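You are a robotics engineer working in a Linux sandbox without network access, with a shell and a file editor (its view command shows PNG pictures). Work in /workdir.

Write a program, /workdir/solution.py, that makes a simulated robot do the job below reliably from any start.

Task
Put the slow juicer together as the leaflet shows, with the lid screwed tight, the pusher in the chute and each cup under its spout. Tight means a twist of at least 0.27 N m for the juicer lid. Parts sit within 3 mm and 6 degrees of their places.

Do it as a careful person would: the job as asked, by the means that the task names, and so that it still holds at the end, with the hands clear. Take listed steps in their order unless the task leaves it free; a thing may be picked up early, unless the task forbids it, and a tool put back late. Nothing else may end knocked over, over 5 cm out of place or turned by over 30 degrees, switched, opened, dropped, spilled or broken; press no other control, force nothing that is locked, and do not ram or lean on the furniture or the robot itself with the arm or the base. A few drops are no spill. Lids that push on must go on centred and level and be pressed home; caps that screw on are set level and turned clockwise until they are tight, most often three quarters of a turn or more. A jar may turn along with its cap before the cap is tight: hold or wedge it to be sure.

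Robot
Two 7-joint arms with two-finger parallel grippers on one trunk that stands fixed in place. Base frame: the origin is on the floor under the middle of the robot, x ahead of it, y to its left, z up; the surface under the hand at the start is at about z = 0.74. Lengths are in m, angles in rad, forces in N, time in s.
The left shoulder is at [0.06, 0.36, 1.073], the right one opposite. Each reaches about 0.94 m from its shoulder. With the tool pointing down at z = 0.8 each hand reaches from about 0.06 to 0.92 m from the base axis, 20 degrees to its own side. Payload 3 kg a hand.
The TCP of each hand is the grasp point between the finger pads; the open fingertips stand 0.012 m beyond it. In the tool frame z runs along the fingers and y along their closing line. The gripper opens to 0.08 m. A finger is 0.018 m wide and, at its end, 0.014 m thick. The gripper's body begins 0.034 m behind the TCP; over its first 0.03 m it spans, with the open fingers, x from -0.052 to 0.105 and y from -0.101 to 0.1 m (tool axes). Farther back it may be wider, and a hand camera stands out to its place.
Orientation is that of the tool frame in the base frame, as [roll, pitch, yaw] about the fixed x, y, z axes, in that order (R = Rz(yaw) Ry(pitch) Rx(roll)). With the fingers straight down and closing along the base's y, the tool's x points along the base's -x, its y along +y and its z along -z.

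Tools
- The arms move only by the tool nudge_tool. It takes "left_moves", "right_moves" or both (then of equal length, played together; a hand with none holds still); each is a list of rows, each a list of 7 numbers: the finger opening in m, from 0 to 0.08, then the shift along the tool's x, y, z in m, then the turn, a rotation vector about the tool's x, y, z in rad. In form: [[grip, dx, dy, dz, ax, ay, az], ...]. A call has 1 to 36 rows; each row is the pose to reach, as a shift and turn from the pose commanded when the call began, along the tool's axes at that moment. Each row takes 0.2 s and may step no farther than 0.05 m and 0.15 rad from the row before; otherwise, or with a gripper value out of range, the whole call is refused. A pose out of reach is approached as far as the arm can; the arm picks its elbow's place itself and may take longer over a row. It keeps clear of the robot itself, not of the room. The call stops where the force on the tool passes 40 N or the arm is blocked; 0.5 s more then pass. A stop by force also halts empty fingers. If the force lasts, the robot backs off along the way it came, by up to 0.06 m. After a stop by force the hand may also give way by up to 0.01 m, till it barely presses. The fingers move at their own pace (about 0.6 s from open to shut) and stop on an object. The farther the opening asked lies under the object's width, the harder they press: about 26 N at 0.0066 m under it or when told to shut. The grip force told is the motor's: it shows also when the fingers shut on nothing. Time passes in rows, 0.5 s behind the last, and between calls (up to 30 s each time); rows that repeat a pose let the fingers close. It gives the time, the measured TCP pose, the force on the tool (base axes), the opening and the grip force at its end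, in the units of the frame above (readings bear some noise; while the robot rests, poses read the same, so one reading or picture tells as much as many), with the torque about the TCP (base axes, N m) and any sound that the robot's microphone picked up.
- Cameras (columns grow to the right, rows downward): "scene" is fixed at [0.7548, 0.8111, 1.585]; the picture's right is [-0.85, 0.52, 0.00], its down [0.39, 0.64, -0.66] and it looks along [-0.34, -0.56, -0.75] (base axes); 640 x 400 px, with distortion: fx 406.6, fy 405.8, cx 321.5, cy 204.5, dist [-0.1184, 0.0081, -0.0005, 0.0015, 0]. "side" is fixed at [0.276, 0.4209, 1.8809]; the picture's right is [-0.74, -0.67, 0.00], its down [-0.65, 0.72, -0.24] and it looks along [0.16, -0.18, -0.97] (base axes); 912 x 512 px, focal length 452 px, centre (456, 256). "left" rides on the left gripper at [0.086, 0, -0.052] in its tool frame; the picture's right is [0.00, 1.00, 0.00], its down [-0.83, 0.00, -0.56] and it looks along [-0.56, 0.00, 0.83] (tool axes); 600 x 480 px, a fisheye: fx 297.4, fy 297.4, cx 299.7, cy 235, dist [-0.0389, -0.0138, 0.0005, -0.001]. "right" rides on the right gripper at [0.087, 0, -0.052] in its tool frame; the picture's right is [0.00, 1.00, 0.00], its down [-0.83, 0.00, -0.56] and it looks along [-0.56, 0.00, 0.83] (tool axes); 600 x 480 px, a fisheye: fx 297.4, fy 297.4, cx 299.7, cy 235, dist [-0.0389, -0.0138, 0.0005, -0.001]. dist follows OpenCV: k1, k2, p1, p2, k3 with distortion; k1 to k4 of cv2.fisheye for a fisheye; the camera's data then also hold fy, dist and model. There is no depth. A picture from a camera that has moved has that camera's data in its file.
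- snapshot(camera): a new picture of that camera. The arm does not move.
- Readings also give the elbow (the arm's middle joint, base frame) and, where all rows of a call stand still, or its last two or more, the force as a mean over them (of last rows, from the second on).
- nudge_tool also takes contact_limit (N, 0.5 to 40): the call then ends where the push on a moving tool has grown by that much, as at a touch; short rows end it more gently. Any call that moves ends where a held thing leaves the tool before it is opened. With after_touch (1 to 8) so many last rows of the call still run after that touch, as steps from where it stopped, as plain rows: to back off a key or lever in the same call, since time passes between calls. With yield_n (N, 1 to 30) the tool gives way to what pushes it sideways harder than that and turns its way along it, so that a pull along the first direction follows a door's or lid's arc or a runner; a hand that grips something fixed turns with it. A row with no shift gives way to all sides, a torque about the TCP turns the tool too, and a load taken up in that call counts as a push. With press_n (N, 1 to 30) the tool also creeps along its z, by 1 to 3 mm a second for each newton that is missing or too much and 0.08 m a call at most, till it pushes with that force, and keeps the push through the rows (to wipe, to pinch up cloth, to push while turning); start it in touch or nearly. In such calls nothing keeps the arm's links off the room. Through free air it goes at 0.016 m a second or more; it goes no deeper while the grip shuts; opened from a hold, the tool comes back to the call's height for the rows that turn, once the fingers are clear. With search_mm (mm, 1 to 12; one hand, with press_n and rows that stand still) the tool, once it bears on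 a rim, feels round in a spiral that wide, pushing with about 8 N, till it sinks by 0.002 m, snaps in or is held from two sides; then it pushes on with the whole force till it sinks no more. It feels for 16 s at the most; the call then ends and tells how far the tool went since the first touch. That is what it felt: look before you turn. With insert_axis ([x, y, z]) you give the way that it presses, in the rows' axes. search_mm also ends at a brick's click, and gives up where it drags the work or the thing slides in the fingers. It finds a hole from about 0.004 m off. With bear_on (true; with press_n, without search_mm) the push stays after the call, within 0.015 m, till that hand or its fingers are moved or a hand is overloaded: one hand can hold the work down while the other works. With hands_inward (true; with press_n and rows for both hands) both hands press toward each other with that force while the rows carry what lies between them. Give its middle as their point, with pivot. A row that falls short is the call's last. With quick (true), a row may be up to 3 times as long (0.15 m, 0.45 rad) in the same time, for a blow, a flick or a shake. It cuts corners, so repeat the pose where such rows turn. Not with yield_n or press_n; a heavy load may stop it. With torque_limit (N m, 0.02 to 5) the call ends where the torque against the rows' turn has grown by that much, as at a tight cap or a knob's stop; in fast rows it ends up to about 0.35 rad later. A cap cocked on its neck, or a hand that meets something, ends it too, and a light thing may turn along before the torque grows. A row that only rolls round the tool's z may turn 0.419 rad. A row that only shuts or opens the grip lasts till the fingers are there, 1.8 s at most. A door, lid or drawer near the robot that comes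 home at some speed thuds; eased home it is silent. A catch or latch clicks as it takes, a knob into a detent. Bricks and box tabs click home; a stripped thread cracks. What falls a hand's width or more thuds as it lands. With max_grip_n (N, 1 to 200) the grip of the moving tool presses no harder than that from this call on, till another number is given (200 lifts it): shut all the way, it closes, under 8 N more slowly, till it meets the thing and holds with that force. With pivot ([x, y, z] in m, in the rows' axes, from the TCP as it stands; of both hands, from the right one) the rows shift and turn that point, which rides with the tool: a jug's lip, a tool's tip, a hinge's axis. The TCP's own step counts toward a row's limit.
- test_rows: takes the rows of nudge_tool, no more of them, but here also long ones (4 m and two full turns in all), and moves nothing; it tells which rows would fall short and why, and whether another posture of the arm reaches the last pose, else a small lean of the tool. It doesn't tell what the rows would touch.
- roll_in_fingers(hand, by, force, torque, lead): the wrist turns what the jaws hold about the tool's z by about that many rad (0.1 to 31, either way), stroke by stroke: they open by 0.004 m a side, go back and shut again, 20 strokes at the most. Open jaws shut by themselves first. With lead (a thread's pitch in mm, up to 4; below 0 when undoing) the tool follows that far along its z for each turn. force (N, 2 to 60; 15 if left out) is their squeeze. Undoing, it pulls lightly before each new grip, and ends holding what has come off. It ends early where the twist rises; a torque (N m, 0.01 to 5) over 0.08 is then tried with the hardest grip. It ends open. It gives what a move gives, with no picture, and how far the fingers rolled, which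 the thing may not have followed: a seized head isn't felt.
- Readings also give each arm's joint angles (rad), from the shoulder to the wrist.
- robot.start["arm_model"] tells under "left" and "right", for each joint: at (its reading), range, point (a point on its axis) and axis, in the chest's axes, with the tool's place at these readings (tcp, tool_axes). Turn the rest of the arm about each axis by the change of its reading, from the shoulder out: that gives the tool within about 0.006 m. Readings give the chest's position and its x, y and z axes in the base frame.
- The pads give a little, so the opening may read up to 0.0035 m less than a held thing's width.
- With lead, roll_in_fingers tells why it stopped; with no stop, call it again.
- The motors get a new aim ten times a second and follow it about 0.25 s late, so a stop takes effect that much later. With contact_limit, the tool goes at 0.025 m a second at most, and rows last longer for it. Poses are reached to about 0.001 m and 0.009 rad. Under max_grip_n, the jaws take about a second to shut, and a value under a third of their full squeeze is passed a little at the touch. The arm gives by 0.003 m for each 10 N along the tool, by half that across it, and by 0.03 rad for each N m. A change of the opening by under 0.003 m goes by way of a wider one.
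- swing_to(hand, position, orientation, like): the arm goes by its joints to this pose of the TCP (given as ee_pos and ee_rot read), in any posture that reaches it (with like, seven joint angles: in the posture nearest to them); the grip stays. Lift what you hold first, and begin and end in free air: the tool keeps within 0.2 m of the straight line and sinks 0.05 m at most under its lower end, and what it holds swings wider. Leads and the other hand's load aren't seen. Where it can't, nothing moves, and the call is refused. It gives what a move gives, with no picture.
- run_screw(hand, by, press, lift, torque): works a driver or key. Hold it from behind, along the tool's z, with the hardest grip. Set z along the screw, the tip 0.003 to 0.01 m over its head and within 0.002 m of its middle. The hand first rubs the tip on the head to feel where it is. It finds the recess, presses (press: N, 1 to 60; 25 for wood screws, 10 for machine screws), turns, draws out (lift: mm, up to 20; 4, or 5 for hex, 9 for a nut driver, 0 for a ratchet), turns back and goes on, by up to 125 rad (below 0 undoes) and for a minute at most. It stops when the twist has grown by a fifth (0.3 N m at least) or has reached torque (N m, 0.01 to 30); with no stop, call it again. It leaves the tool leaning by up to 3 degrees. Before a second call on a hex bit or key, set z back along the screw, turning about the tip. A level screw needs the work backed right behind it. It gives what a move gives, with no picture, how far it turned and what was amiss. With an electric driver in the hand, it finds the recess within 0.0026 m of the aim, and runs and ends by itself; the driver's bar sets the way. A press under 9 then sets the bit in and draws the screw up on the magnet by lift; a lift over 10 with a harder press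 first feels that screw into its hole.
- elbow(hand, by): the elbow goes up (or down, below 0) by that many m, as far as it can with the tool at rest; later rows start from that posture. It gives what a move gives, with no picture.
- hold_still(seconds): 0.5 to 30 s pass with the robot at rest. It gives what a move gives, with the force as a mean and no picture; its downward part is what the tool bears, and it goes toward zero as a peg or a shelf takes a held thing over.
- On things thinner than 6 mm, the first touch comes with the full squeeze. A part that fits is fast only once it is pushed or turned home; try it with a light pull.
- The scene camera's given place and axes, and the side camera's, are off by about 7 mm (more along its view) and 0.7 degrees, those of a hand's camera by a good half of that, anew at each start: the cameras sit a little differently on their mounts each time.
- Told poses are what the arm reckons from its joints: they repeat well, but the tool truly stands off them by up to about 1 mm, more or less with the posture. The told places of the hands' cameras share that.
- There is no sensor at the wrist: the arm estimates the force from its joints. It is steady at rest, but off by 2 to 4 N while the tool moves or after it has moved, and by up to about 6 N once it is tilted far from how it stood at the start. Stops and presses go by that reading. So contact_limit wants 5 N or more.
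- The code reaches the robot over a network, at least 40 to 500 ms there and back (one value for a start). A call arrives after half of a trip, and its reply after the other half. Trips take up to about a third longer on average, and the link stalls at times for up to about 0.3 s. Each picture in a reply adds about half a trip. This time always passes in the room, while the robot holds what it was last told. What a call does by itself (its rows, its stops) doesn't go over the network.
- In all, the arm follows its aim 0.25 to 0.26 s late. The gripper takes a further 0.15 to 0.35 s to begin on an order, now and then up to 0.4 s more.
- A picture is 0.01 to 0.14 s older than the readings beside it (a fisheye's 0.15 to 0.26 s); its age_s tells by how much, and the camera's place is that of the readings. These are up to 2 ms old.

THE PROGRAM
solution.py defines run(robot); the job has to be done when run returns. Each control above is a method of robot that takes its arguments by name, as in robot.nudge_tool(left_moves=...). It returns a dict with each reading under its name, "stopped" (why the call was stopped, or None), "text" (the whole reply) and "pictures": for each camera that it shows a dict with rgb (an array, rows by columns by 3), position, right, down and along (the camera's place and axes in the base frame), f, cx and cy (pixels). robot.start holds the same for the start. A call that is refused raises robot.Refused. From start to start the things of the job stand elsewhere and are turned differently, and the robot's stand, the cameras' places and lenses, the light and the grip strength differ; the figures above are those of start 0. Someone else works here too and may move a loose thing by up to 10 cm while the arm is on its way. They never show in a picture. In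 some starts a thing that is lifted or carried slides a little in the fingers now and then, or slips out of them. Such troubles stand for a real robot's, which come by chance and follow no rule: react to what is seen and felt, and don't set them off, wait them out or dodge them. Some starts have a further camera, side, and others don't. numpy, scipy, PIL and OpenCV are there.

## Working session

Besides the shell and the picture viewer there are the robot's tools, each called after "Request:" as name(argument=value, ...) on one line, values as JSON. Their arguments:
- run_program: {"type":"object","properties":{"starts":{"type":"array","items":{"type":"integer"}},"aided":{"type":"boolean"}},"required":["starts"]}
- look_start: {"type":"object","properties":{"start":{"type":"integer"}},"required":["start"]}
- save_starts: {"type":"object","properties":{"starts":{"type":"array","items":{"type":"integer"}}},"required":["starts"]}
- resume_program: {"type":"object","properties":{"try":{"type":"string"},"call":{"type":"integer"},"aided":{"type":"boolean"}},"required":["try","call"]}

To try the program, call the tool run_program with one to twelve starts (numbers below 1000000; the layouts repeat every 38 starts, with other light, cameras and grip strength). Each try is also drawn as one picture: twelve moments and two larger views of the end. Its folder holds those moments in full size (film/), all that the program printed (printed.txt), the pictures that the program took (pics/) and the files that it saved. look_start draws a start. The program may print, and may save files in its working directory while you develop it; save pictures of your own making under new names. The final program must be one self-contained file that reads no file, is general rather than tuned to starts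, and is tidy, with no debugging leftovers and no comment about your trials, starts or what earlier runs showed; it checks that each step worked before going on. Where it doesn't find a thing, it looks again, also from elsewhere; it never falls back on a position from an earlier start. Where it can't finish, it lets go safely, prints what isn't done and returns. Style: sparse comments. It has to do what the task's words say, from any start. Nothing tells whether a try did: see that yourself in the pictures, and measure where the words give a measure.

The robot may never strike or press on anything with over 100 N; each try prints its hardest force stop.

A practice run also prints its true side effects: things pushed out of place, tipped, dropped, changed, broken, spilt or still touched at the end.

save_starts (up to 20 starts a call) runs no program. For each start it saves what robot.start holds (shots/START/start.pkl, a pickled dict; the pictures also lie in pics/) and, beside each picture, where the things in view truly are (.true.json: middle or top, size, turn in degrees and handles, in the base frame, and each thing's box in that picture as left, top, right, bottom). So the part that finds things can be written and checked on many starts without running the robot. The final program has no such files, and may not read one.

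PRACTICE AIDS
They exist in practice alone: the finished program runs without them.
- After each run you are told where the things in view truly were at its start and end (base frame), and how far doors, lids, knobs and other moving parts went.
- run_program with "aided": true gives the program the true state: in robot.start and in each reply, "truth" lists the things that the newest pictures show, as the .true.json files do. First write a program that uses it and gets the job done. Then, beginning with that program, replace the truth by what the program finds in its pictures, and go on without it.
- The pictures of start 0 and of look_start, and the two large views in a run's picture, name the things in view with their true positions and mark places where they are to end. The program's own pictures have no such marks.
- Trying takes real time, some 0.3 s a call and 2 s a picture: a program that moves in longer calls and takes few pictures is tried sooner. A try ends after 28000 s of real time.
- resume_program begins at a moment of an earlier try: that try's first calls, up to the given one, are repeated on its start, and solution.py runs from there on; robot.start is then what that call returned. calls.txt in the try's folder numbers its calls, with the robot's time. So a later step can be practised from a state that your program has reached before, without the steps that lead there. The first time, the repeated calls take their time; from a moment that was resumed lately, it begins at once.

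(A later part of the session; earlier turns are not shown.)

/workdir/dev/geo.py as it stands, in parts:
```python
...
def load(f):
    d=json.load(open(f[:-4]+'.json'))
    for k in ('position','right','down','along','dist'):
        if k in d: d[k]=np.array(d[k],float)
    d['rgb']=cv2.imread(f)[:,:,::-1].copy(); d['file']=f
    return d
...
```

View /workdir/v/a.png

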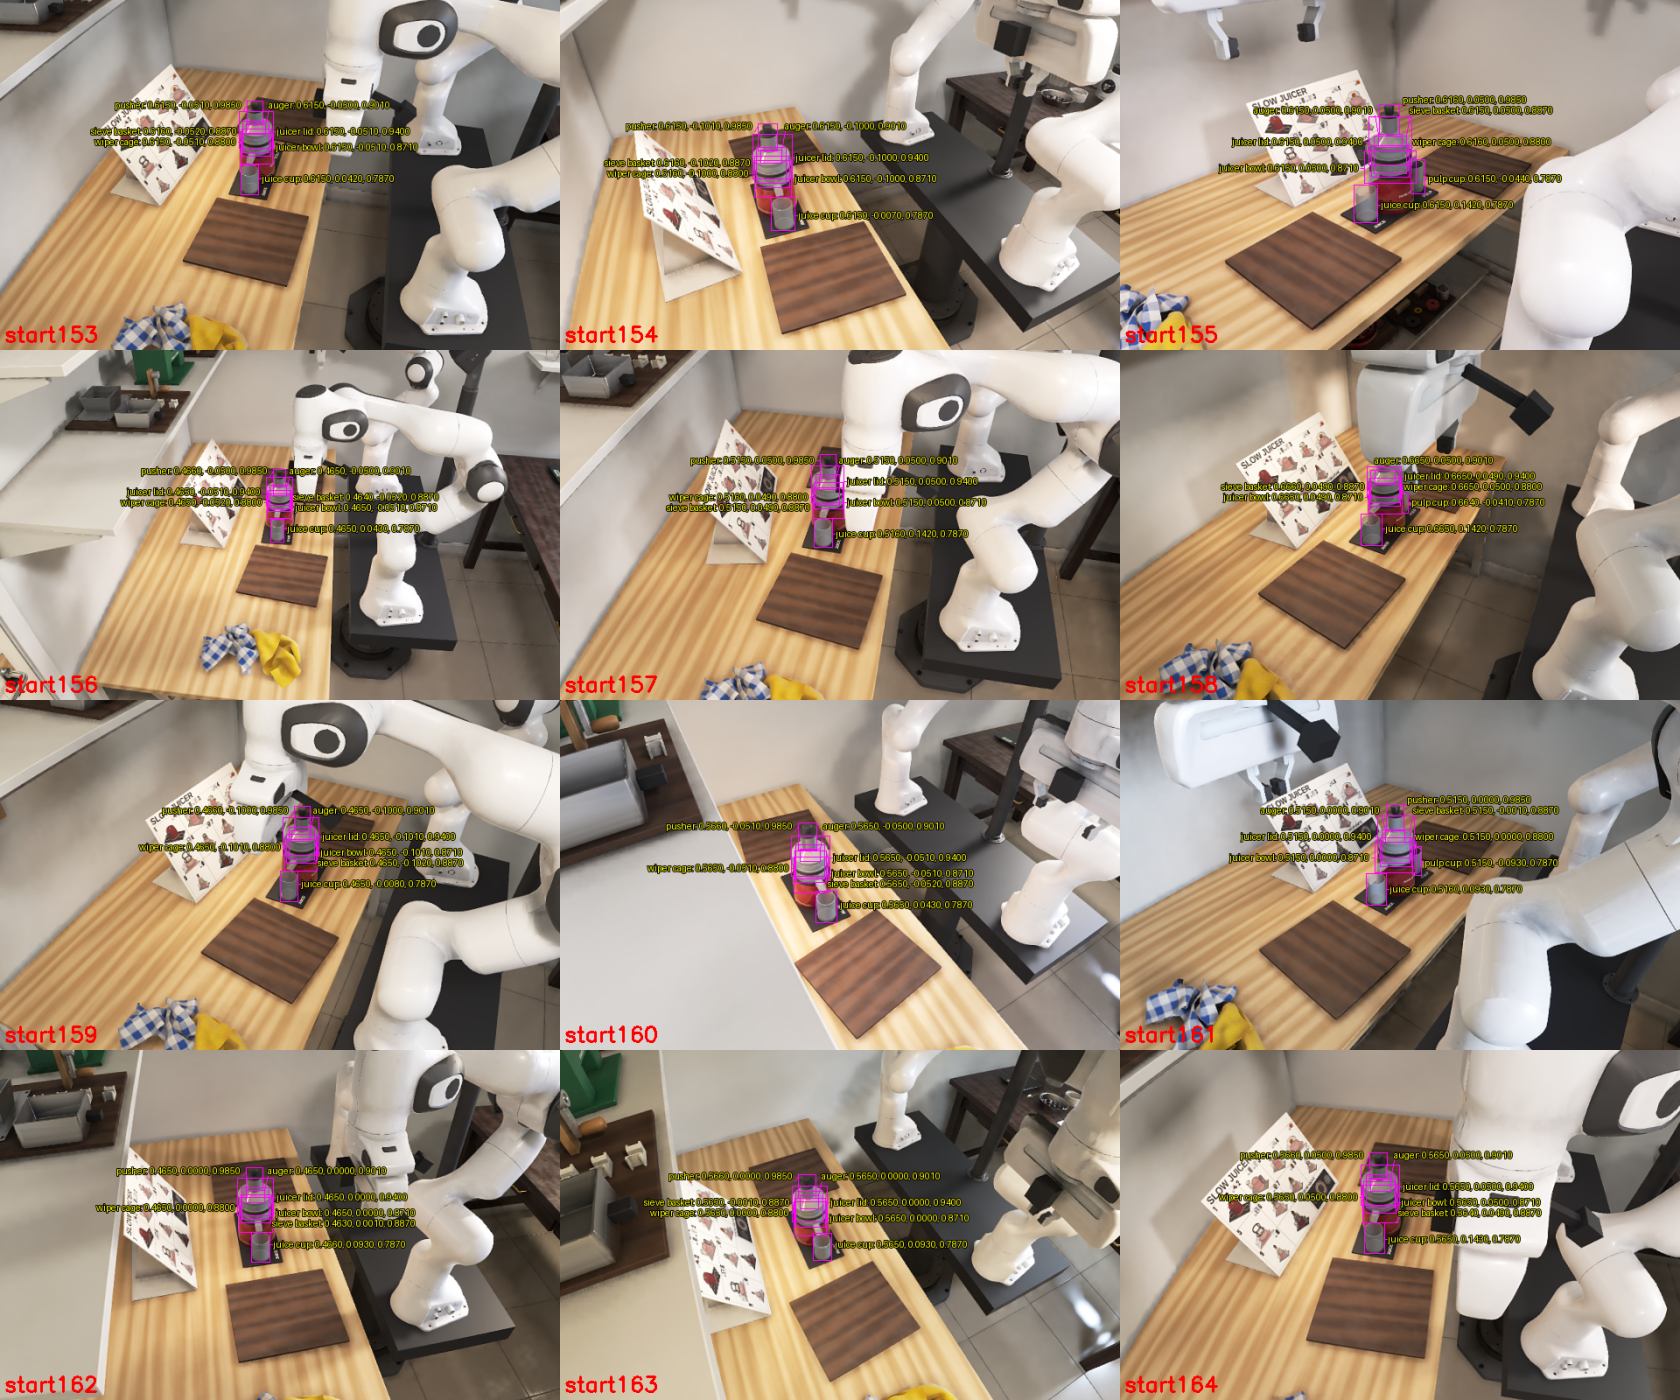

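View /workdir/runs/046_start160/film.png

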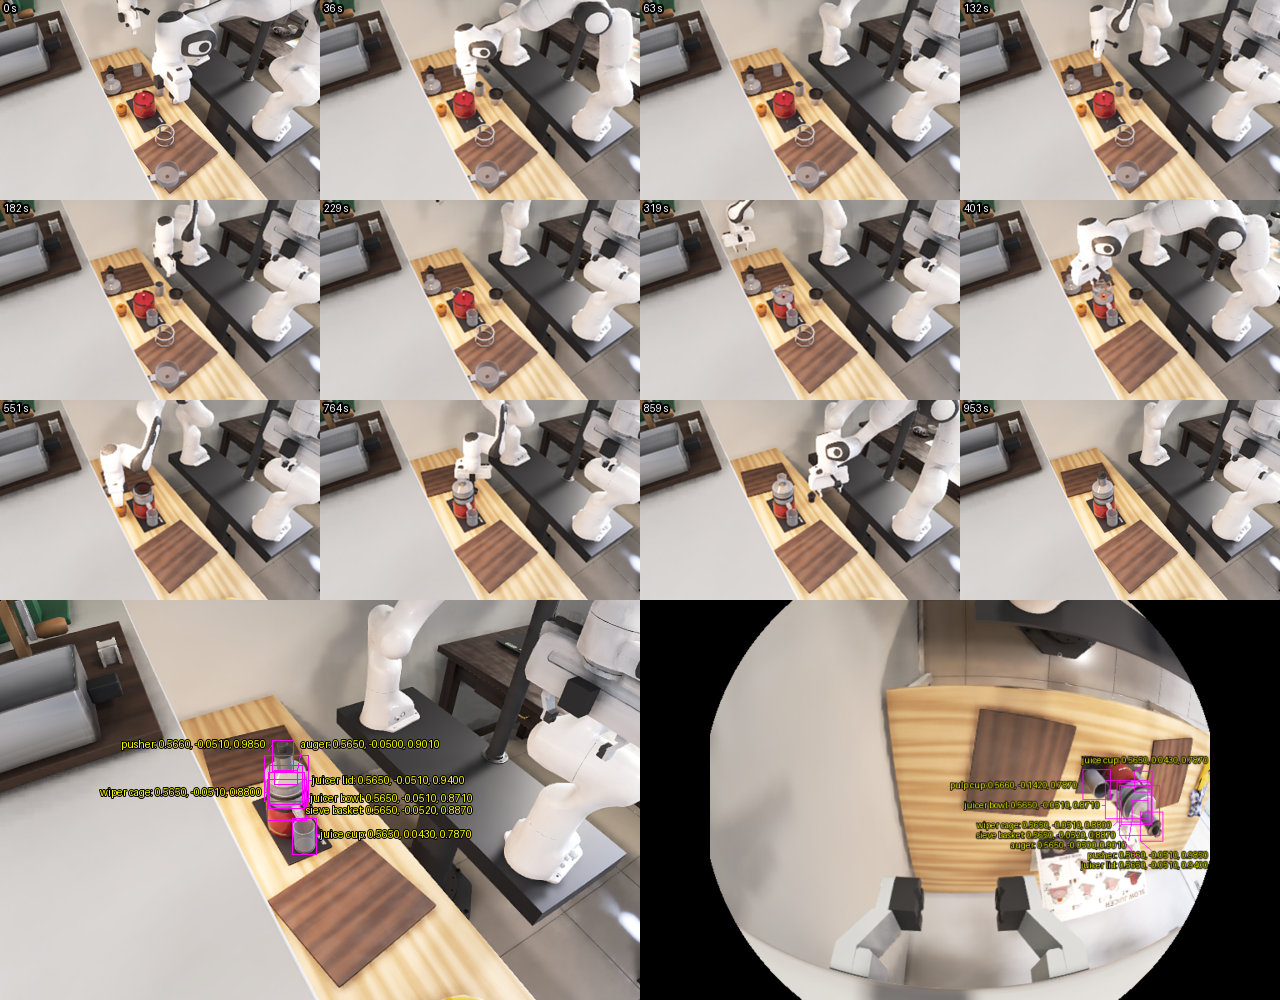

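Request:
run_program(starts=[165,166,167,168,169,170,171,172,173,174,175,176])

```text
start 165: the program ran to its end; ended at 697 s after 388 calls; force stops 0; side effects: none; picture: runs/047_start165/film.png
truly, at the start (base frame, m): juice cup middle [0.351, -0.26, 0.79], turned 92.0 degrees; pulp cup middle [0.677, -0.374, 0.779], turned 170.0 degrees; juicer bowl middle [0.62, 0.291, 0.777], turned 38.0 degrees; shaft seal middle [0.329, -0.349, 0.754], turned 145.0 degrees; wiper cage middle [0.364, 0.323, 0.782], turned 114.0 degrees; sieve basket middle [0.37, 0.093, 0.778], turned -80.0 degrees; auger middle [0.414, -0.503, 0.793], turned -137.0 degrees; pusher middle [0.301, -0.523, 0.774], turned 144.0 degrees; juicer lid middle [0.523, -0.295, 0.804], turned -16.0 degrees; juicer lid board middle [0.482, -0.378, 0.745], turned -94.0 degrees; bearing block middle [0.795, 0.227, 1.419], turned -90.0 degrees; bearing block middle [0.837, 0.227, 1.419], turned -90.0 degrees; slow juicer base middle [0.515, -0.05, 0.808], turned -90.0 degrees; slow juicer leaflet middle [0.835, -0.052, 0.873], turned -92.0 degrees; juicer basket board middle [0.504, 0.252, 0.745], turned -92.0 degrees; crank middle [0.851, 0.157, 1.458], turned -90.0 degrees
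truly, at the end (base frame, m): juice cup middle [0.515, 0.043, 0.787], turned 145.0 degrees; pulp cup middle [0.515, -0.142, 0.787], turned -124.0 degrees; juicer bowl middle [0.515, -0.051, 0.871], turned -91.0 degrees; shaft seal middle [0.514, -0.05, 0.854], turned 80.0 degrees; wiper cage middle [0.515, -0.05, 0.88], turned 89.0 degrees; sieve basket middle [0.515, -0.051, 0.887], turned -91.0 degrees; auger middle [0.515, -0.05, 0.901], turned -88.0 degrees; pusher middle [0.515, -0.051, 0.985], turned -123.0 degrees; juicer lid middle [0.515, -0.051, 0.94], turned -127.0 degrees

start 166: the program ran to its end; ended at 745 s after 381 calls; force stops 0; side effects: none; picture: runs/047_start166/film.png
truly, at the start (base frame, m): juice cup middle [0.469, -0.249, 0.779], turned -41.0 degrees; pulp cup middle [0.701, -0.505, 0.784], turned -26.0 degrees; juicer bowl middle [0.789, 0.245, 0.777], turned -179.0 degrees; shaft seal middle [0.65, -0.226, 0.756], turned 65.0 degrees; wiper cage middle [0.494, 0.362, 0.778], turned 129.0 degrees; sieve basket middle [0.606, 0.188, 0.789], turned 162.0 degrees; auger middle [0.843, -0.342, 0.782], turned -16.0 degrees; pusher middle [0.84, -0.48, 0.774], turned -138.0 degrees; juicer lid middle [0.718, -0.364, 0.804], turned 29.0 degrees; juicer basket board middle [0.641, 0.236, 0.745], turned -86.0 degrees; slow juicer base middle [0.665, -0.05, 0.808], turned -90.0 degrees
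truly, at the end (base frame, m): juice cup middle [0.665, 0.042, 0.787], turned -165.0 degrees; pulp cup middle [0.665, -0.142, 0.787], turned 18.0 degrees; juicer bowl middle [0.665, -0.051, 0.871], turned -91.0 degrees; shaft seal middle [0.665, -0.051, 0.854], turned 59.0 degrees; wiper cage middle [0.665, -0.051, 0.88], turned 88.0 degrees; sieve basket middle [0.664, -0.052, 0.887], turned 145.0 degrees; auger middle [0.665, -0.05, 0.901], turned -26.0 degrees; pusher middle [0.666, -0.05, 0.985], turned -106.0 degrees; juicer lid middle [0.665, -0.051, 0.94], turned -65.0 degrees
pulp cup: the pulp cup has moved
bowl: the bowl does not show in the fingers

start 167: the program ran to its end; ended at 681 s after 412 calls; force stops 0; side effects: none; picture: runs/047_start167/film.png
truly, at the start (base frame, m): juice cup middle [0.741, 0.09, 0.779], turned -25.0 degrees; pulp cup middle [0.497, -0.361, 0.779], turned -83.0 degrees; juicer bowl middle [0.694, 0.52, 0.777], turned -56.0 degrees; shaft seal middle [0.853, -0.159, 0.745], turned -75.0 degrees; wiper cage middle [0.533, 0.505, 0.782], turned -69.0 degrees; sieve basket middle [0.499, 0.367, 0.789], turned -42.0 degrees; auger middle [0.664, -0.302, 0.793], turned 5.0 degrees; pusher middle [0.465, -0.258, 0.785], turned 145.0 degrees; juicer lid middle [0.457, 0.077, 0.793], turned -168.0 degrees; juicer lid board middle [0.572, -0.18, 0.745], turned -87.0 degrees; slow juicer base middle [0.615, 0.1, 0.808], turned -90.0 degrees; juicer basket board middle [0.612, 0.407, 0.745], turned -85.0 degrees
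truly, at the end (base frame, m): juice cup middle [0.615, 0.192, 0.787], turned 38.0 degrees; pulp cup middle [0.614, 0.009, 0.787], turned -64.0 degrees; juicer bowl middle [0.615, 0.099, 0.871], turned -91.0 degrees; wiper cage middle [0.614, 0.099, 0.88], turned -92.0 degrees; sieve basket middle [0.614, 0.098, 0.887], turned -78.0 degrees; auger middle [0.615, 0.1, 0.901], turned -28.0 degrees; pusher middle [0.615, 0.099, 0.985], turned 176.0 degrees; juicer lid middle [0.615, 0.099, 0.94], turned 119.0 degrees

start 168: the program ran to its end; ended at 721 s after 436 calls; force stops 0; side effects: none; picture: runs/047_start168/film.png
truly, at the start (base frame, m): juice cup middle [0.314, -0.282, 0.79], turned -152.0 degrees; pulp cup middle [0.322, -0.089, 0.779], turned 32.0 degrees; juicer bowl middle [0.54, 0.387, 0.777], turned -179.0 degrees; shaft seal middle [0.426, -0.427, 0.753], turned -133.0 degrees; wiper cage middle [0.309, 0.257, 0.782], turned 27.0 degrees; sieve basket middle [0.315, 0.04, 0.778], turned 44.0 degrees; auger middle [0.328, -0.476, 0.782], turned 87.0 degrees; pusher middle [0.545, -0.373, 0.785], turned 15.0 degrees; juicer lid middle [0.528, -0.222, 0.804], turned -176.0 degrees; bearing block middle [0.745, 0.277, 1.419], turned -90.0 degrees; bearing block middle [0.787, 0.277, 1.419], turned -90.0 degrees; juicer lid board middle [0.409, -0.289, 0.745], turned -93.0 degrees; slow juicer base middle [0.465, 0.0, 0.808], turned -90.0 degrees; slow juicer leaflet middle [0.734, 0.037, 0.873], turned -89.0 degrees; hopper board middle [0.875, 0.295, 1.447], turned -90.0 degrees; mash pan middle [0.805, 0.373, 1.433], turned -90.0 degrees
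truly, at the end (base frame, m): juice cup middle [0.465, 0.092, 0.787], turned -134.0 degrees; pulp cup middle [0.465, -0.091, 0.787], turned 64.0 degrees; juicer bowl middle [0.465, 0.001, 0.871], turned -91.0 degrees; shaft seal middle [0.465, 0.0, 0.854], turned -172.0 degrees; wiper cage middle [0.465, 0.001, 0.88], turned -1.0 degrees; sieve basket middle [0.464, 0.0, 0.887], turned -31.0 degrees; auger middle [0.465, 0.0, 0.901], turned -155.0 degrees; pusher middle [0.466, 0.001, 0.985], turned 69.0 degrees; juicer lid middle [0.465, 0.001, 0.94], turned 78.0 degrees

start 169: the program ran to its end; ended at 680 s after 347 calls; force stops 0; side effects: none; picture: runs/047_start169/film.png
truly, at the start (base frame, m): juice cup middle [0.486, -0.52, 0.779], turned 18.0 degrees; pulp cup middle [0.57, -0.4, 0.79], turned 123.0 degrees; juicer bowl middle [0.596, 0.214, 0.777], turned 156.0 degrees; shaft seal middle [0.589, -0.594, 0.745], turned -89.0 degrees; wiper cage middle [0.496, 0.373, 0.782], turned 77.0 degrees; sieve basket middle [0.416, -0.063, 0.778], turned 179.0 degrees; auger middle [0.693, -0.161, 0.782], turned -167.0 degrees; pusher middle [0.372, -0.427, 0.774], turned 123.0 degrees; juicer lid middle [0.46, -0.26, 0.804], turned -83.0 degrees; juicer lid board middle [0.553, -0.331, 0.745], turned -89.0 degrees; slow juicer base middle [0.565, -0.05, 0.808], turned -90.0 degrees; juicer basket board middle [0.568, 0.27, 0.745], turned -95.0 degrees; bearing block middle [0.845, 0.227, 1.419], turned -90.0 degrees; bearing block middle [0.887, 0.227, 1.419], turned -90.0 degrees
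truly, at the end (base frame, m): juice cup middle [0.565, 0.044, 0.787], turned 48.0 degrees; pulp cup middle [0.565, -0.141, 0.787], turned 170.0 degrees; juicer bowl middle [0.565, -0.05, 0.871], turned -91.0 degrees; shaft seal middle [0.565, -0.05, 0.854], turned 48.0 degrees; wiper cage middle [0.566, -0.05, 0.88], turned -1.0 degrees; sieve basket middle [0.566, -0.05, 0.887], turned -128.0 degrees; auger middle [0.565, -0.05, 0.901], turned 147.0 degrees; pusher middle [0.565, -0.051, 0.985], turned 170.0 degrees; juicer lid middle [0.565, -0.05, 0.94], turned 158.0 degrees

start 170: the program ran to its end; ended at 786 s after 454 calls; force stops 0; side effects: none; picture: runs/047_start170/film.png
truly, at the start (base frame, m): juice cup middle [0.585, -0.292, 0.79], turned 134.0 degrees; pulp cup middle [0.424, -0.518, 0.779], turned -164.0 degrees; juicer bowl middle [0.661, 0.289, 0.777], turned 80.0 degrees; shaft seal middle [0.606, -0.549, 0.745], turned 143.0 degrees; wiper cage middle [0.457, 0.33, 0.782], turned -159.0 degrees; sieve basket middle [0.462, 0.205, 0.789], turned -8.0 degrees; auger middle [0.695, -0.153, 0.782], turned -26.0 degrees; pusher middle [0.441, -0.402, 0.785], turned -57.0 degrees; juicer lid middle [0.722, -0.373, 0.8], turned -118.0 degrees; slow juicer base middle [0.565, -0.05, 0.808], turned -90.0 degrees; juicer lid board middle [0.54, -0.342, 0.745], turned -90.0 degrees; juicer basket board middle [0.555, 0.246, 0.745], turned -83.0 degrees
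truly, at the end (base frame, m): juice cup middle [0.566, 0.043, 0.787], turned 152.0 degrees; pulp cup middle [0.565, -0.142, 0.787], turned -129.0 degrees; juicer bowl middle [0.565, -0.051, 0.871], turned -91.0 degrees; shaft seal middle [0.565, -0.051, 0.854], turned 97.0 degrees; wiper cage middle [0.566, -0.051, 0.88], turned 178.0 degrees; sieve basket middle [0.565, -0.052, 0.887], turned -25.0 degrees; auger middle [0.565, -0.05, 0.901], turned -92.0 degrees; pusher middle [0.566, -0.05, 0.985], turned -176.0 degrees; juicer lid middle [0.565, -0.051, 0.94], turned 146.0 degrees
juice cup: the juice cup slipped out of the fingers
bowl: the fingers missed the bowl
cage: the cage slipped out of the fingers
pusher: the pusher slipped out of the fingers

start 171: the program ran to its end; ended at 642 s after 378 calls; force stops 0; side effects: none; picture: runs/047_start171/film.png
truly, at the start (base frame, m): juice cup middle [0.339, -0.239, 0.779], turned -58.0 degrees; pulp cup middle [0.644, -0.472, 0.779], turned -48.0 degrees; juicer bowl middle [0.505, 0.17, 0.777], turned 37.0 degrees; shaft seal middle [0.345, -0.581, 0.745], turned 94.0 degrees; wiper cage middle [0.3, 0.165, 0.782], turned -78.0 degrees; sieve basket middle [0.3, -0.088, 0.778], turned 96.0 degrees; auger middle [0.42, -0.535, 0.793], turned -17.0 degrees; pusher middle [0.275, -0.47, 0.774], turned -2.0 degrees; juicer lid middle [0.583, -0.587, 0.799], turned -101.0 degrees; slow juicer base middle [0.465, -0.1, 0.808], turned -90.0 degrees; juicer lid board middle [0.459, -0.428, 0.745], turned -98.0 degrees
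truly, at the end (base frame, m): juice cup middle [0.465, -0.007, 0.787], turned -50.0 degrees; pulp cup middle [0.465, -0.192, 0.787], turned 12.0 degrees; juicer bowl middle [0.465, -0.101, 0.871], turned -91.0 degrees; shaft seal middle [0.465, -0.101, 0.854], turned 105.0 degrees; wiper cage middle [0.465, -0.101, 0.88], turned 0.0 degrees; sieve basket middle [0.466, -0.101, 0.887], turned 171.0 degrees; auger middle [0.465, -0.1, 0.901], turned 88.0 degrees; pusher middle [0.465, -0.101, 0.985], turned 86.0 degrees; juicer lid middle [0.465, -0.101, 0.94], turned 174.0 degrees

start 172: the program ran to its end; ended at 711 s after 420 calls; force stops 0; side effects: none; picture: runs/047_start172/film.png
truly, at the start (base frame, m): juice cup middle [0.356, 0.071, 0.779], turned -7.0 degrees; pulp cup middle [0.333, -0.334, 0.779], turned -29.0 degrees; juicer bowl middle [0.576, 0.225, 0.777], turned 155.0 degrees; shaft seal middle [0.313, -0.184, 0.745], turned 113.0 degrees; wiper cage middle [0.402, 0.369, 0.782], turned -119.0 degrees; sieve basket middle [0.372, 0.219, 0.789], turned 157.0 degrees; auger middle [0.427, -0.38, 0.793], turned 58.0 degrees; pusher middle [0.413, -0.18, 0.785], turned 180.0 degrees; juicer lid middle [0.615, -0.259, 0.804], turned -175.0 degrees; juicer basket board middle [0.488, 0.297, 0.745], turned -96.0 degrees; slow juicer base middle [0.515, 0.0, 0.808], turned -90.0 degrees; juicer lid board middle [0.515, -0.289, 0.745], turned -93.0 degrees; bearing block middle [0.795, 0.277, 1.419], turned -90.0 degrees; bearing block middle [0.837, 0.277, 1.419], turned -90.0 degrees
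truly, at the end (base frame, m): juice cup middle [0.515, 0.092, 0.787], turned 31.0 degrees; pulp cup middle [0.515, -0.094, 0.787], turned -118.0 degrees; juicer bowl middle [0.515, -0.001, 0.871], turned -91.0 degrees; shaft seal middle [0.515, 0.0, 0.854], turned 27.0 degrees; wiper cage middle [0.515, -0.001, 0.88], turned -178.0 degrees; sieve basket middle [0.514, 0.0, 0.887], turned 154.0 degrees; auger middle [0.515, 0.0, 0.901], turned 91.0 degrees; pusher middle [0.516, -0.001, 0.985], turned -150.0 degrees; juicer lid middle [0.515, -0.001, 0.94], turned 89.0 degrees
juice cup: the juice cup has moved
cage: the cage slipped out of the fingers

start 173: the program ran to its end; ended at 728 s after 357 calls; force stops 0; side effects: none; picture: runs/047_start173/film.png
truly, at the start (base frame, m): juice cup middle [0.336, -0.046, 0.779], turned -2.0 degrees; pulp cup middle [0.327, -0.346, 0.79], turned 122.0 degrees; juicer bowl middle [0.587, 0.216, 0.777], turned 80.0 degrees; shaft seal middle [0.765, -0.475, 0.745], turned -164.0 degrees; wiper cage middle [0.42, 0.359, 0.782], turned 71.0 degrees; sieve basket middle [0.331, 0.056, 0.778], turned -19.0 degrees; auger middle [0.36, -0.171, 0.782], turned -80.0 degrees; pusher middle [0.359, -0.437, 0.785], turned 121.0 degrees; juicer lid middle [0.504, -0.44, 0.804], turned -157.0 degrees; juicer basket board middle [0.495, 0.263, 0.745], turned -90.0 degrees; slow juicer base middle [0.515, -0.05, 0.808], turned -90.0 degrees; juicer lid board middle [0.469, -0.337, 0.745], turned -90.0 degrees; slow juicer leaflet middle [0.826, -0.051, 0.873], turned -93.0 degrees; bearing block middle [0.795, 0.227, 1.419], turned -90.0 degrees
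truly, at the end (base frame, m): juice cup middle [0.515, 0.043, 0.787], turned -33.0 degrees; pulp cup middle [0.514, -0.144, 0.787], turned 65.0 degrees; juicer bowl middle [0.515, -0.051, 0.871], turned -91.0 degrees; shaft seal middle [0.515, -0.05, 0.854], turned -128.0 degrees; wiper cage middle [0.516, -0.051, 0.88], turned -2.0 degrees; sieve basket middle [0.515, -0.05, 0.887], turned -53.0 degrees; auger middle [0.515, -0.05, 0.901], turned -37.0 degrees; pusher middle [0.515, -0.051, 0.985], turned -164.0 degrees; juicer lid middle [0.515, -0.051, 0.94], turned 110.0 degrees

start 174: the program ran to its end; ended at 801 s after 445 calls; force stops 0; side effects: none; picture: runs/047_start174/film.png
truly, at the start (base frame, m): juice cup middle [0.335, -0.248, 0.784], turned 148.0 degrees; pulp cup middle [0.297, -0.419, 0.784], turned 96.0 degrees; juicer bowl middle [0.619, 0.28, 0.777], turned -163.0 degrees; shaft seal middle [0.38, -0.348, 0.756], turned 140.0 degrees; wiper cage middle [0.435, 0.357, 0.778], turned -79.0 degrees; sieve basket middle [0.367, -0.068, 0.778], turned 166.0 degrees; auger middle [0.614, -0.494, 0.793], turned -111.0 degrees; pusher middle [0.483, -0.58, 0.762], turned -178.0 degrees; juicer lid middle [0.577, -0.325, 0.804], turned 35.0 degrees; bearing block middle [0.795, 0.177, 1.419], turned -90.0 degrees; bearing block middle [0.837, 0.177, 1.419], turned -90.0 degrees; bearing block middle [0.879, 0.177, 1.419], turned -90.0 degrees; juicer lid board middle [0.475, -0.394, 0.745], turned -83.0 degrees; crank middle [0.851, 0.106, 1.458], turned -90.0 degrees; mash pan middle [0.855, 0.273, 1.433], turned -90.0 degrees; hopper board middle [0.925, 0.195, 1.447], turned -90.0 degrees
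truly, at the end (base frame, m): juice cup middle [0.516, -0.008, 0.787], turned -158.0 degrees; pulp cup middle [0.515, -0.192, 0.787], turned -72.0 degrees; juicer bowl middle [0.515, -0.1, 0.871], turned -91.0 degrees; shaft seal middle [0.516, -0.1, 0.854], turned 175.0 degrees; wiper cage middle [0.515, -0.1, 0.88], turned -91.0 degrees; sieve basket middle [0.516, -0.1, 0.887], turned 100.0 degrees; auger middle [0.515, -0.1, 0.901], turned -86.0 degrees; pusher middle [0.516, -0.1, 0.985], turned 39.0 degrees; juicer lid middle [0.515, -0.1, 0.94], turned -85.0 degrees

start 175: the program ran to its end; ended at 776 s after 391 calls; force stops 0; side effects: none; picture: runs/047_start175/film.png
truly, at the start (base frame, m): juice cup middle [0.432, -0.475, 0.779], turned 115.0 degrees; pulp cup middle [0.285, -0.127, 0.779], turned -144.0 degrees; juicer bowl middle [0.526, 0.237, 0.777], turned 16.0 degrees; shaft seal middle [0.266, -0.261, 0.745], turned -136.0 degrees; wiper cage middle [0.421, 0.424, 0.782], turned 38.0 degrees; sieve basket middle [0.286, 0.085, 0.778], turned 92.0 degrees; auger middle [0.703, -0.37, 0.768], turned 84.0 degrees; pusher middle [0.509, -0.373, 0.785], turned 151.0 degrees; juicer lid middle [0.542, -0.241, 0.804], turned 102.0 degrees; bearing block middle [0.745, 0.277, 1.419], turned -90.0 degrees; bearing block middle [0.787, 0.277, 1.419], turned -90.0 degrees; slow juicer base middle [0.465, 0.0, 0.808], turned -90.0 degrees; crank middle [0.801, 0.207, 1.458], turned -90.0 degrees; slow juicer leaflet middle [0.788, -0.009, 0.873], turned -88.0 degrees; bearing block middle [0.829, 0.277, 1.419], turned -90.0 degrees; juicer lid board middle [0.466, -0.287, 0.745], turned -88.0 degrees
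truly, at the end (base frame, m): juice cup middle [0.465, 0.093, 0.787], turned 168.0 degrees; pulp cup middle [0.466, -0.091, 0.787], turned 91.0 degrees; juicer bowl middle [0.465, -0.001, 0.871], turned -91.0 degrees; shaft seal middle [0.465, 0.001, 0.854], turned -48.0 degrees; wiper cage middle [0.465, -0.001, 0.88], turned -1.0 degrees; sieve basket middle [0.464, 0.0, 0.887], turned 56.0 degrees; auger middle [0.465, 0.0, 0.901], turned -27.0 degrees; pusher middle [0.465, 0.0, 0.985], turned -168.0 degrees; juicer lid middle [0.465, -0.001, 0.94], turned 6.0 degrees
bowl: the bowl has moved

start 176: the program ran to its end; ended at 790 s after 401 calls; force stops 0; side effects: none; picture: runs/047_start176/film.png
truly, at the start (base frame, m): juice cup middle [0.4, -0.151, 0.779], turned -33.0 degrees; pulp cup middle [0.412, -0.525, 0.779], turned 172.0 degrees; juicer bowl middle [0.628, 0.332, 0.777], turned 78.0 degrees; shaft seal middle [0.386, -0.404, 0.756], turned 46.0 degrees; wiper cage middle [0.451, 0.432, 0.779], turned -91.0 degrees; sieve basket middle [0.419, 0.013, 0.778], turned -76.0 degrees; auger middle [0.611, -0.552, 0.768], turned 64.0 degrees; pusher middle [0.501, -0.353, 0.785], turned -109.0 degrees; juicer lid middle [0.634, -0.333, 0.804], turned 162.0 degrees; juicer lid board middle [0.528, -0.338, 0.745], turned -91.0 degrees; bearing block middle [0.845, 0.227, 1.419], turned -90.0 degrees; slow juicer base middle [0.565, -0.05, 0.808], turned -90.0 degrees; bearing block middle [0.887, 0.227, 1.419], turned -90.0 degrees; bearing block middle [0.929, 0.227, 1.419], turned -90.0 degrees; juicer basket board middle [0.524, 0.275, 0.745], turned -96.0 degrees; crank middle [0.901, 0.157, 1.458], turned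 -90.0 degrees
truly, at the end (base frame, m): juice cup middle [0.565, 0.042, 0.787], turned -10.0 degrees; pulp cup middle [0.565, -0.142, 0.787], turned -116.0 degrees; juicer bowl middle [0.565, -0.05, 0.871], turned -91.0 degrees; shaft seal middle [0.565, -0.05, 0.854], turned 113.0 degrees; wiper cage middle [0.565, -0.05, 0.88], turned 179.0 degrees; sieve basket middle [0.565, -0.051, 0.887], turned -118.0 degrees; auger middle [0.565, -0.05, 0.901], turned 145.0 degrees; pusher middle [0.566, -0.05, 0.985], turned -77.0 degrees; juicer lid middle [0.565, -0.05, 0.94], turned 66.0 degrees
```

```bash
cd /workdir; python3 - <<'E'
import cv2, glob, json, numpy as np
ims=[]
for d in sorted(glob.glob('runs/047_*')):
    im=cv2.imread(d+'/film.png')[600:1000,:640].copy(); cv2.putText(im,d.split('_')[-1],(5,390),0,0.8,(0,0,255),2); ims.append(cv2.resize(im,(560,350),interpolation=cv2.INTER_AREA))
cv2.imwrite('v/a.png',np.vstack([np.hstack(ims[i:i+3]) for i in range(0,12,3)]))
fs=sorted((f for f in glob.glob('runs/047_start167/pics/*.png') if '/000' not in f),key=lambda f:int(f.split('/')[-1].split('_')[0]))
near=[f for f in fs if (lambda p:np.hypot(p[0]-.615,p[1]-.1)<0.13 and p[2]>0.88)(json.load(open(f[:-3]+'json'))['position'])]
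near=[f for f in near if int(f.split('/')[-1].split('_')[0])>150][:20]; ims=[]
for f in near:
    im=cv2.resize(cv2.imread(f)[::-1,::-1],(360,288),interpolation=cv2.INTER_AREA); cv2.putText(im,f.split('/')[-1],(5,15),0,0.5,(0,255,255),1); ims.append(im)
ims+=[ims[0]*0]*(20-len(ims))
cv2.imwrite('v/b.png',np.vstack([np.hstack(ims[i:i+5]) for i in range(0,20,5)]))
E
cat runs/04[67]_*/printed.txt | sort | uniq -c; md5sum solution.py final_v4.py
```

```text
      1 bowl: the bowl does not show in the fingers
      2 bowl: the bowl has moved
      1 bowl: the fingers missed the bowl
      2 cage: the cage slipped out of the fingers
      2 juice cup: the juice cup has moved
      1 juice cup: the juice cup slipped out of the fingers
      2 pulp cup: the pulp cup has moved
      1 pusher: the pusher has moved
      4 pusher: the pusher slipped out of the fingers
      1 sieve: the sieve has moved
      1 sieve: the sieve slipped out of the fingers
6a8097647c37405e1042a2e98739be9c  solution.py
6a8097647c37405e1042a2e98739be9c  final_v4.py
```

View /workdir/v/b.png

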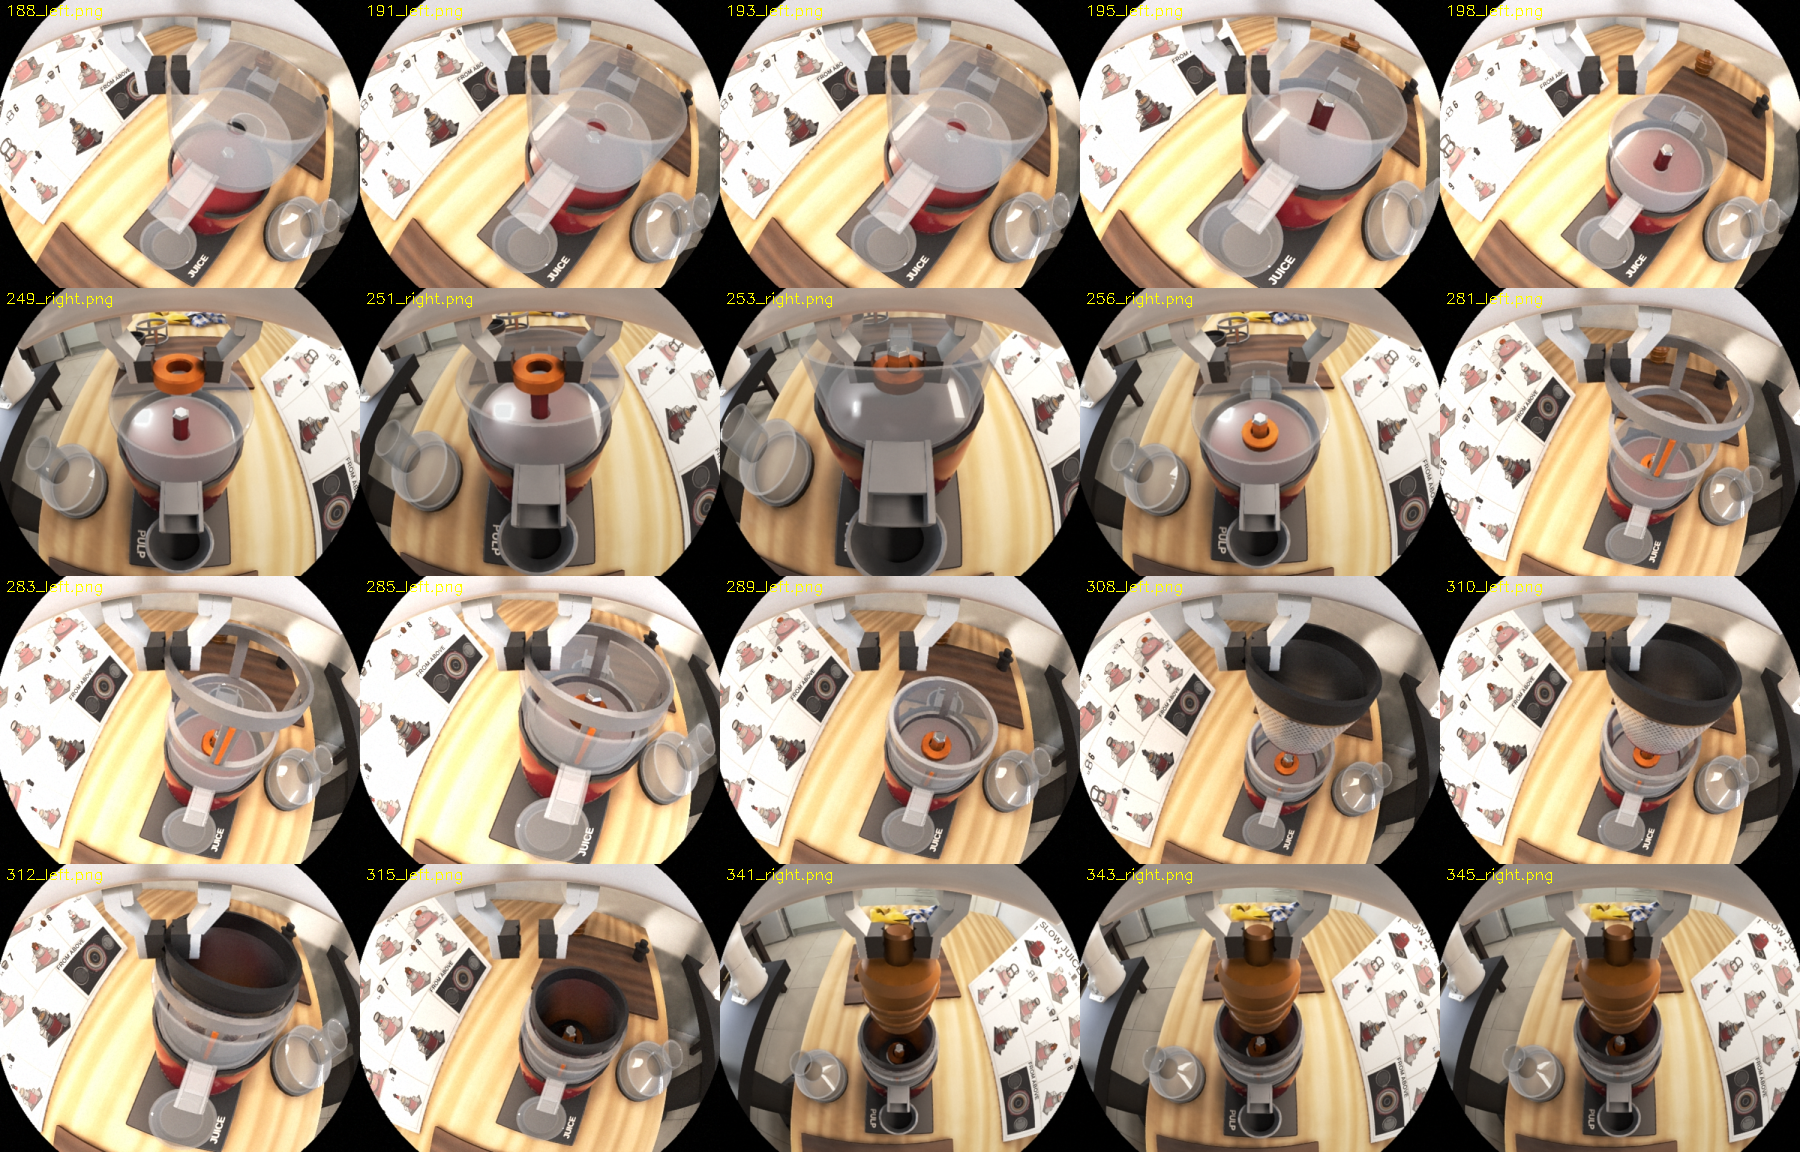

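View /workdir/v/a.png

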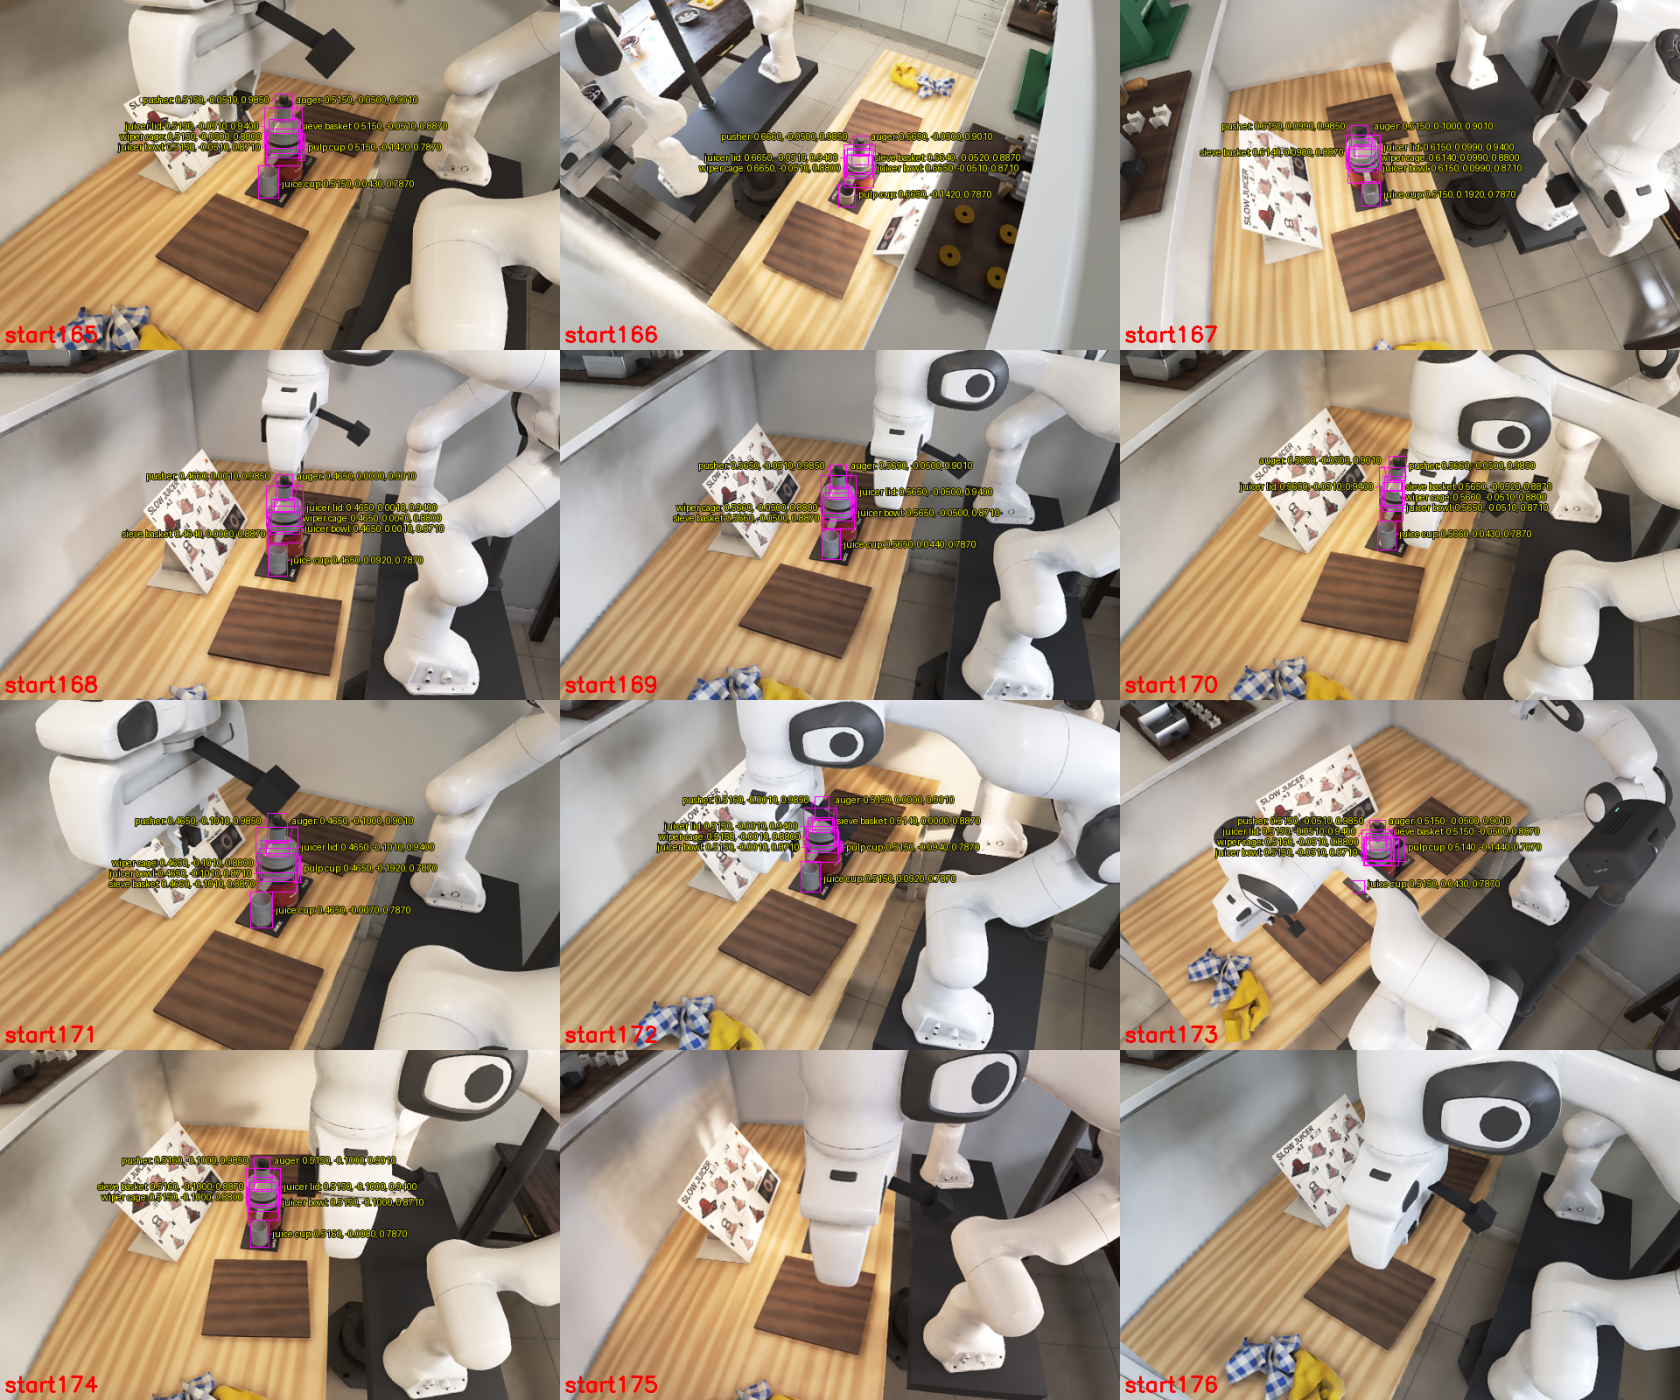

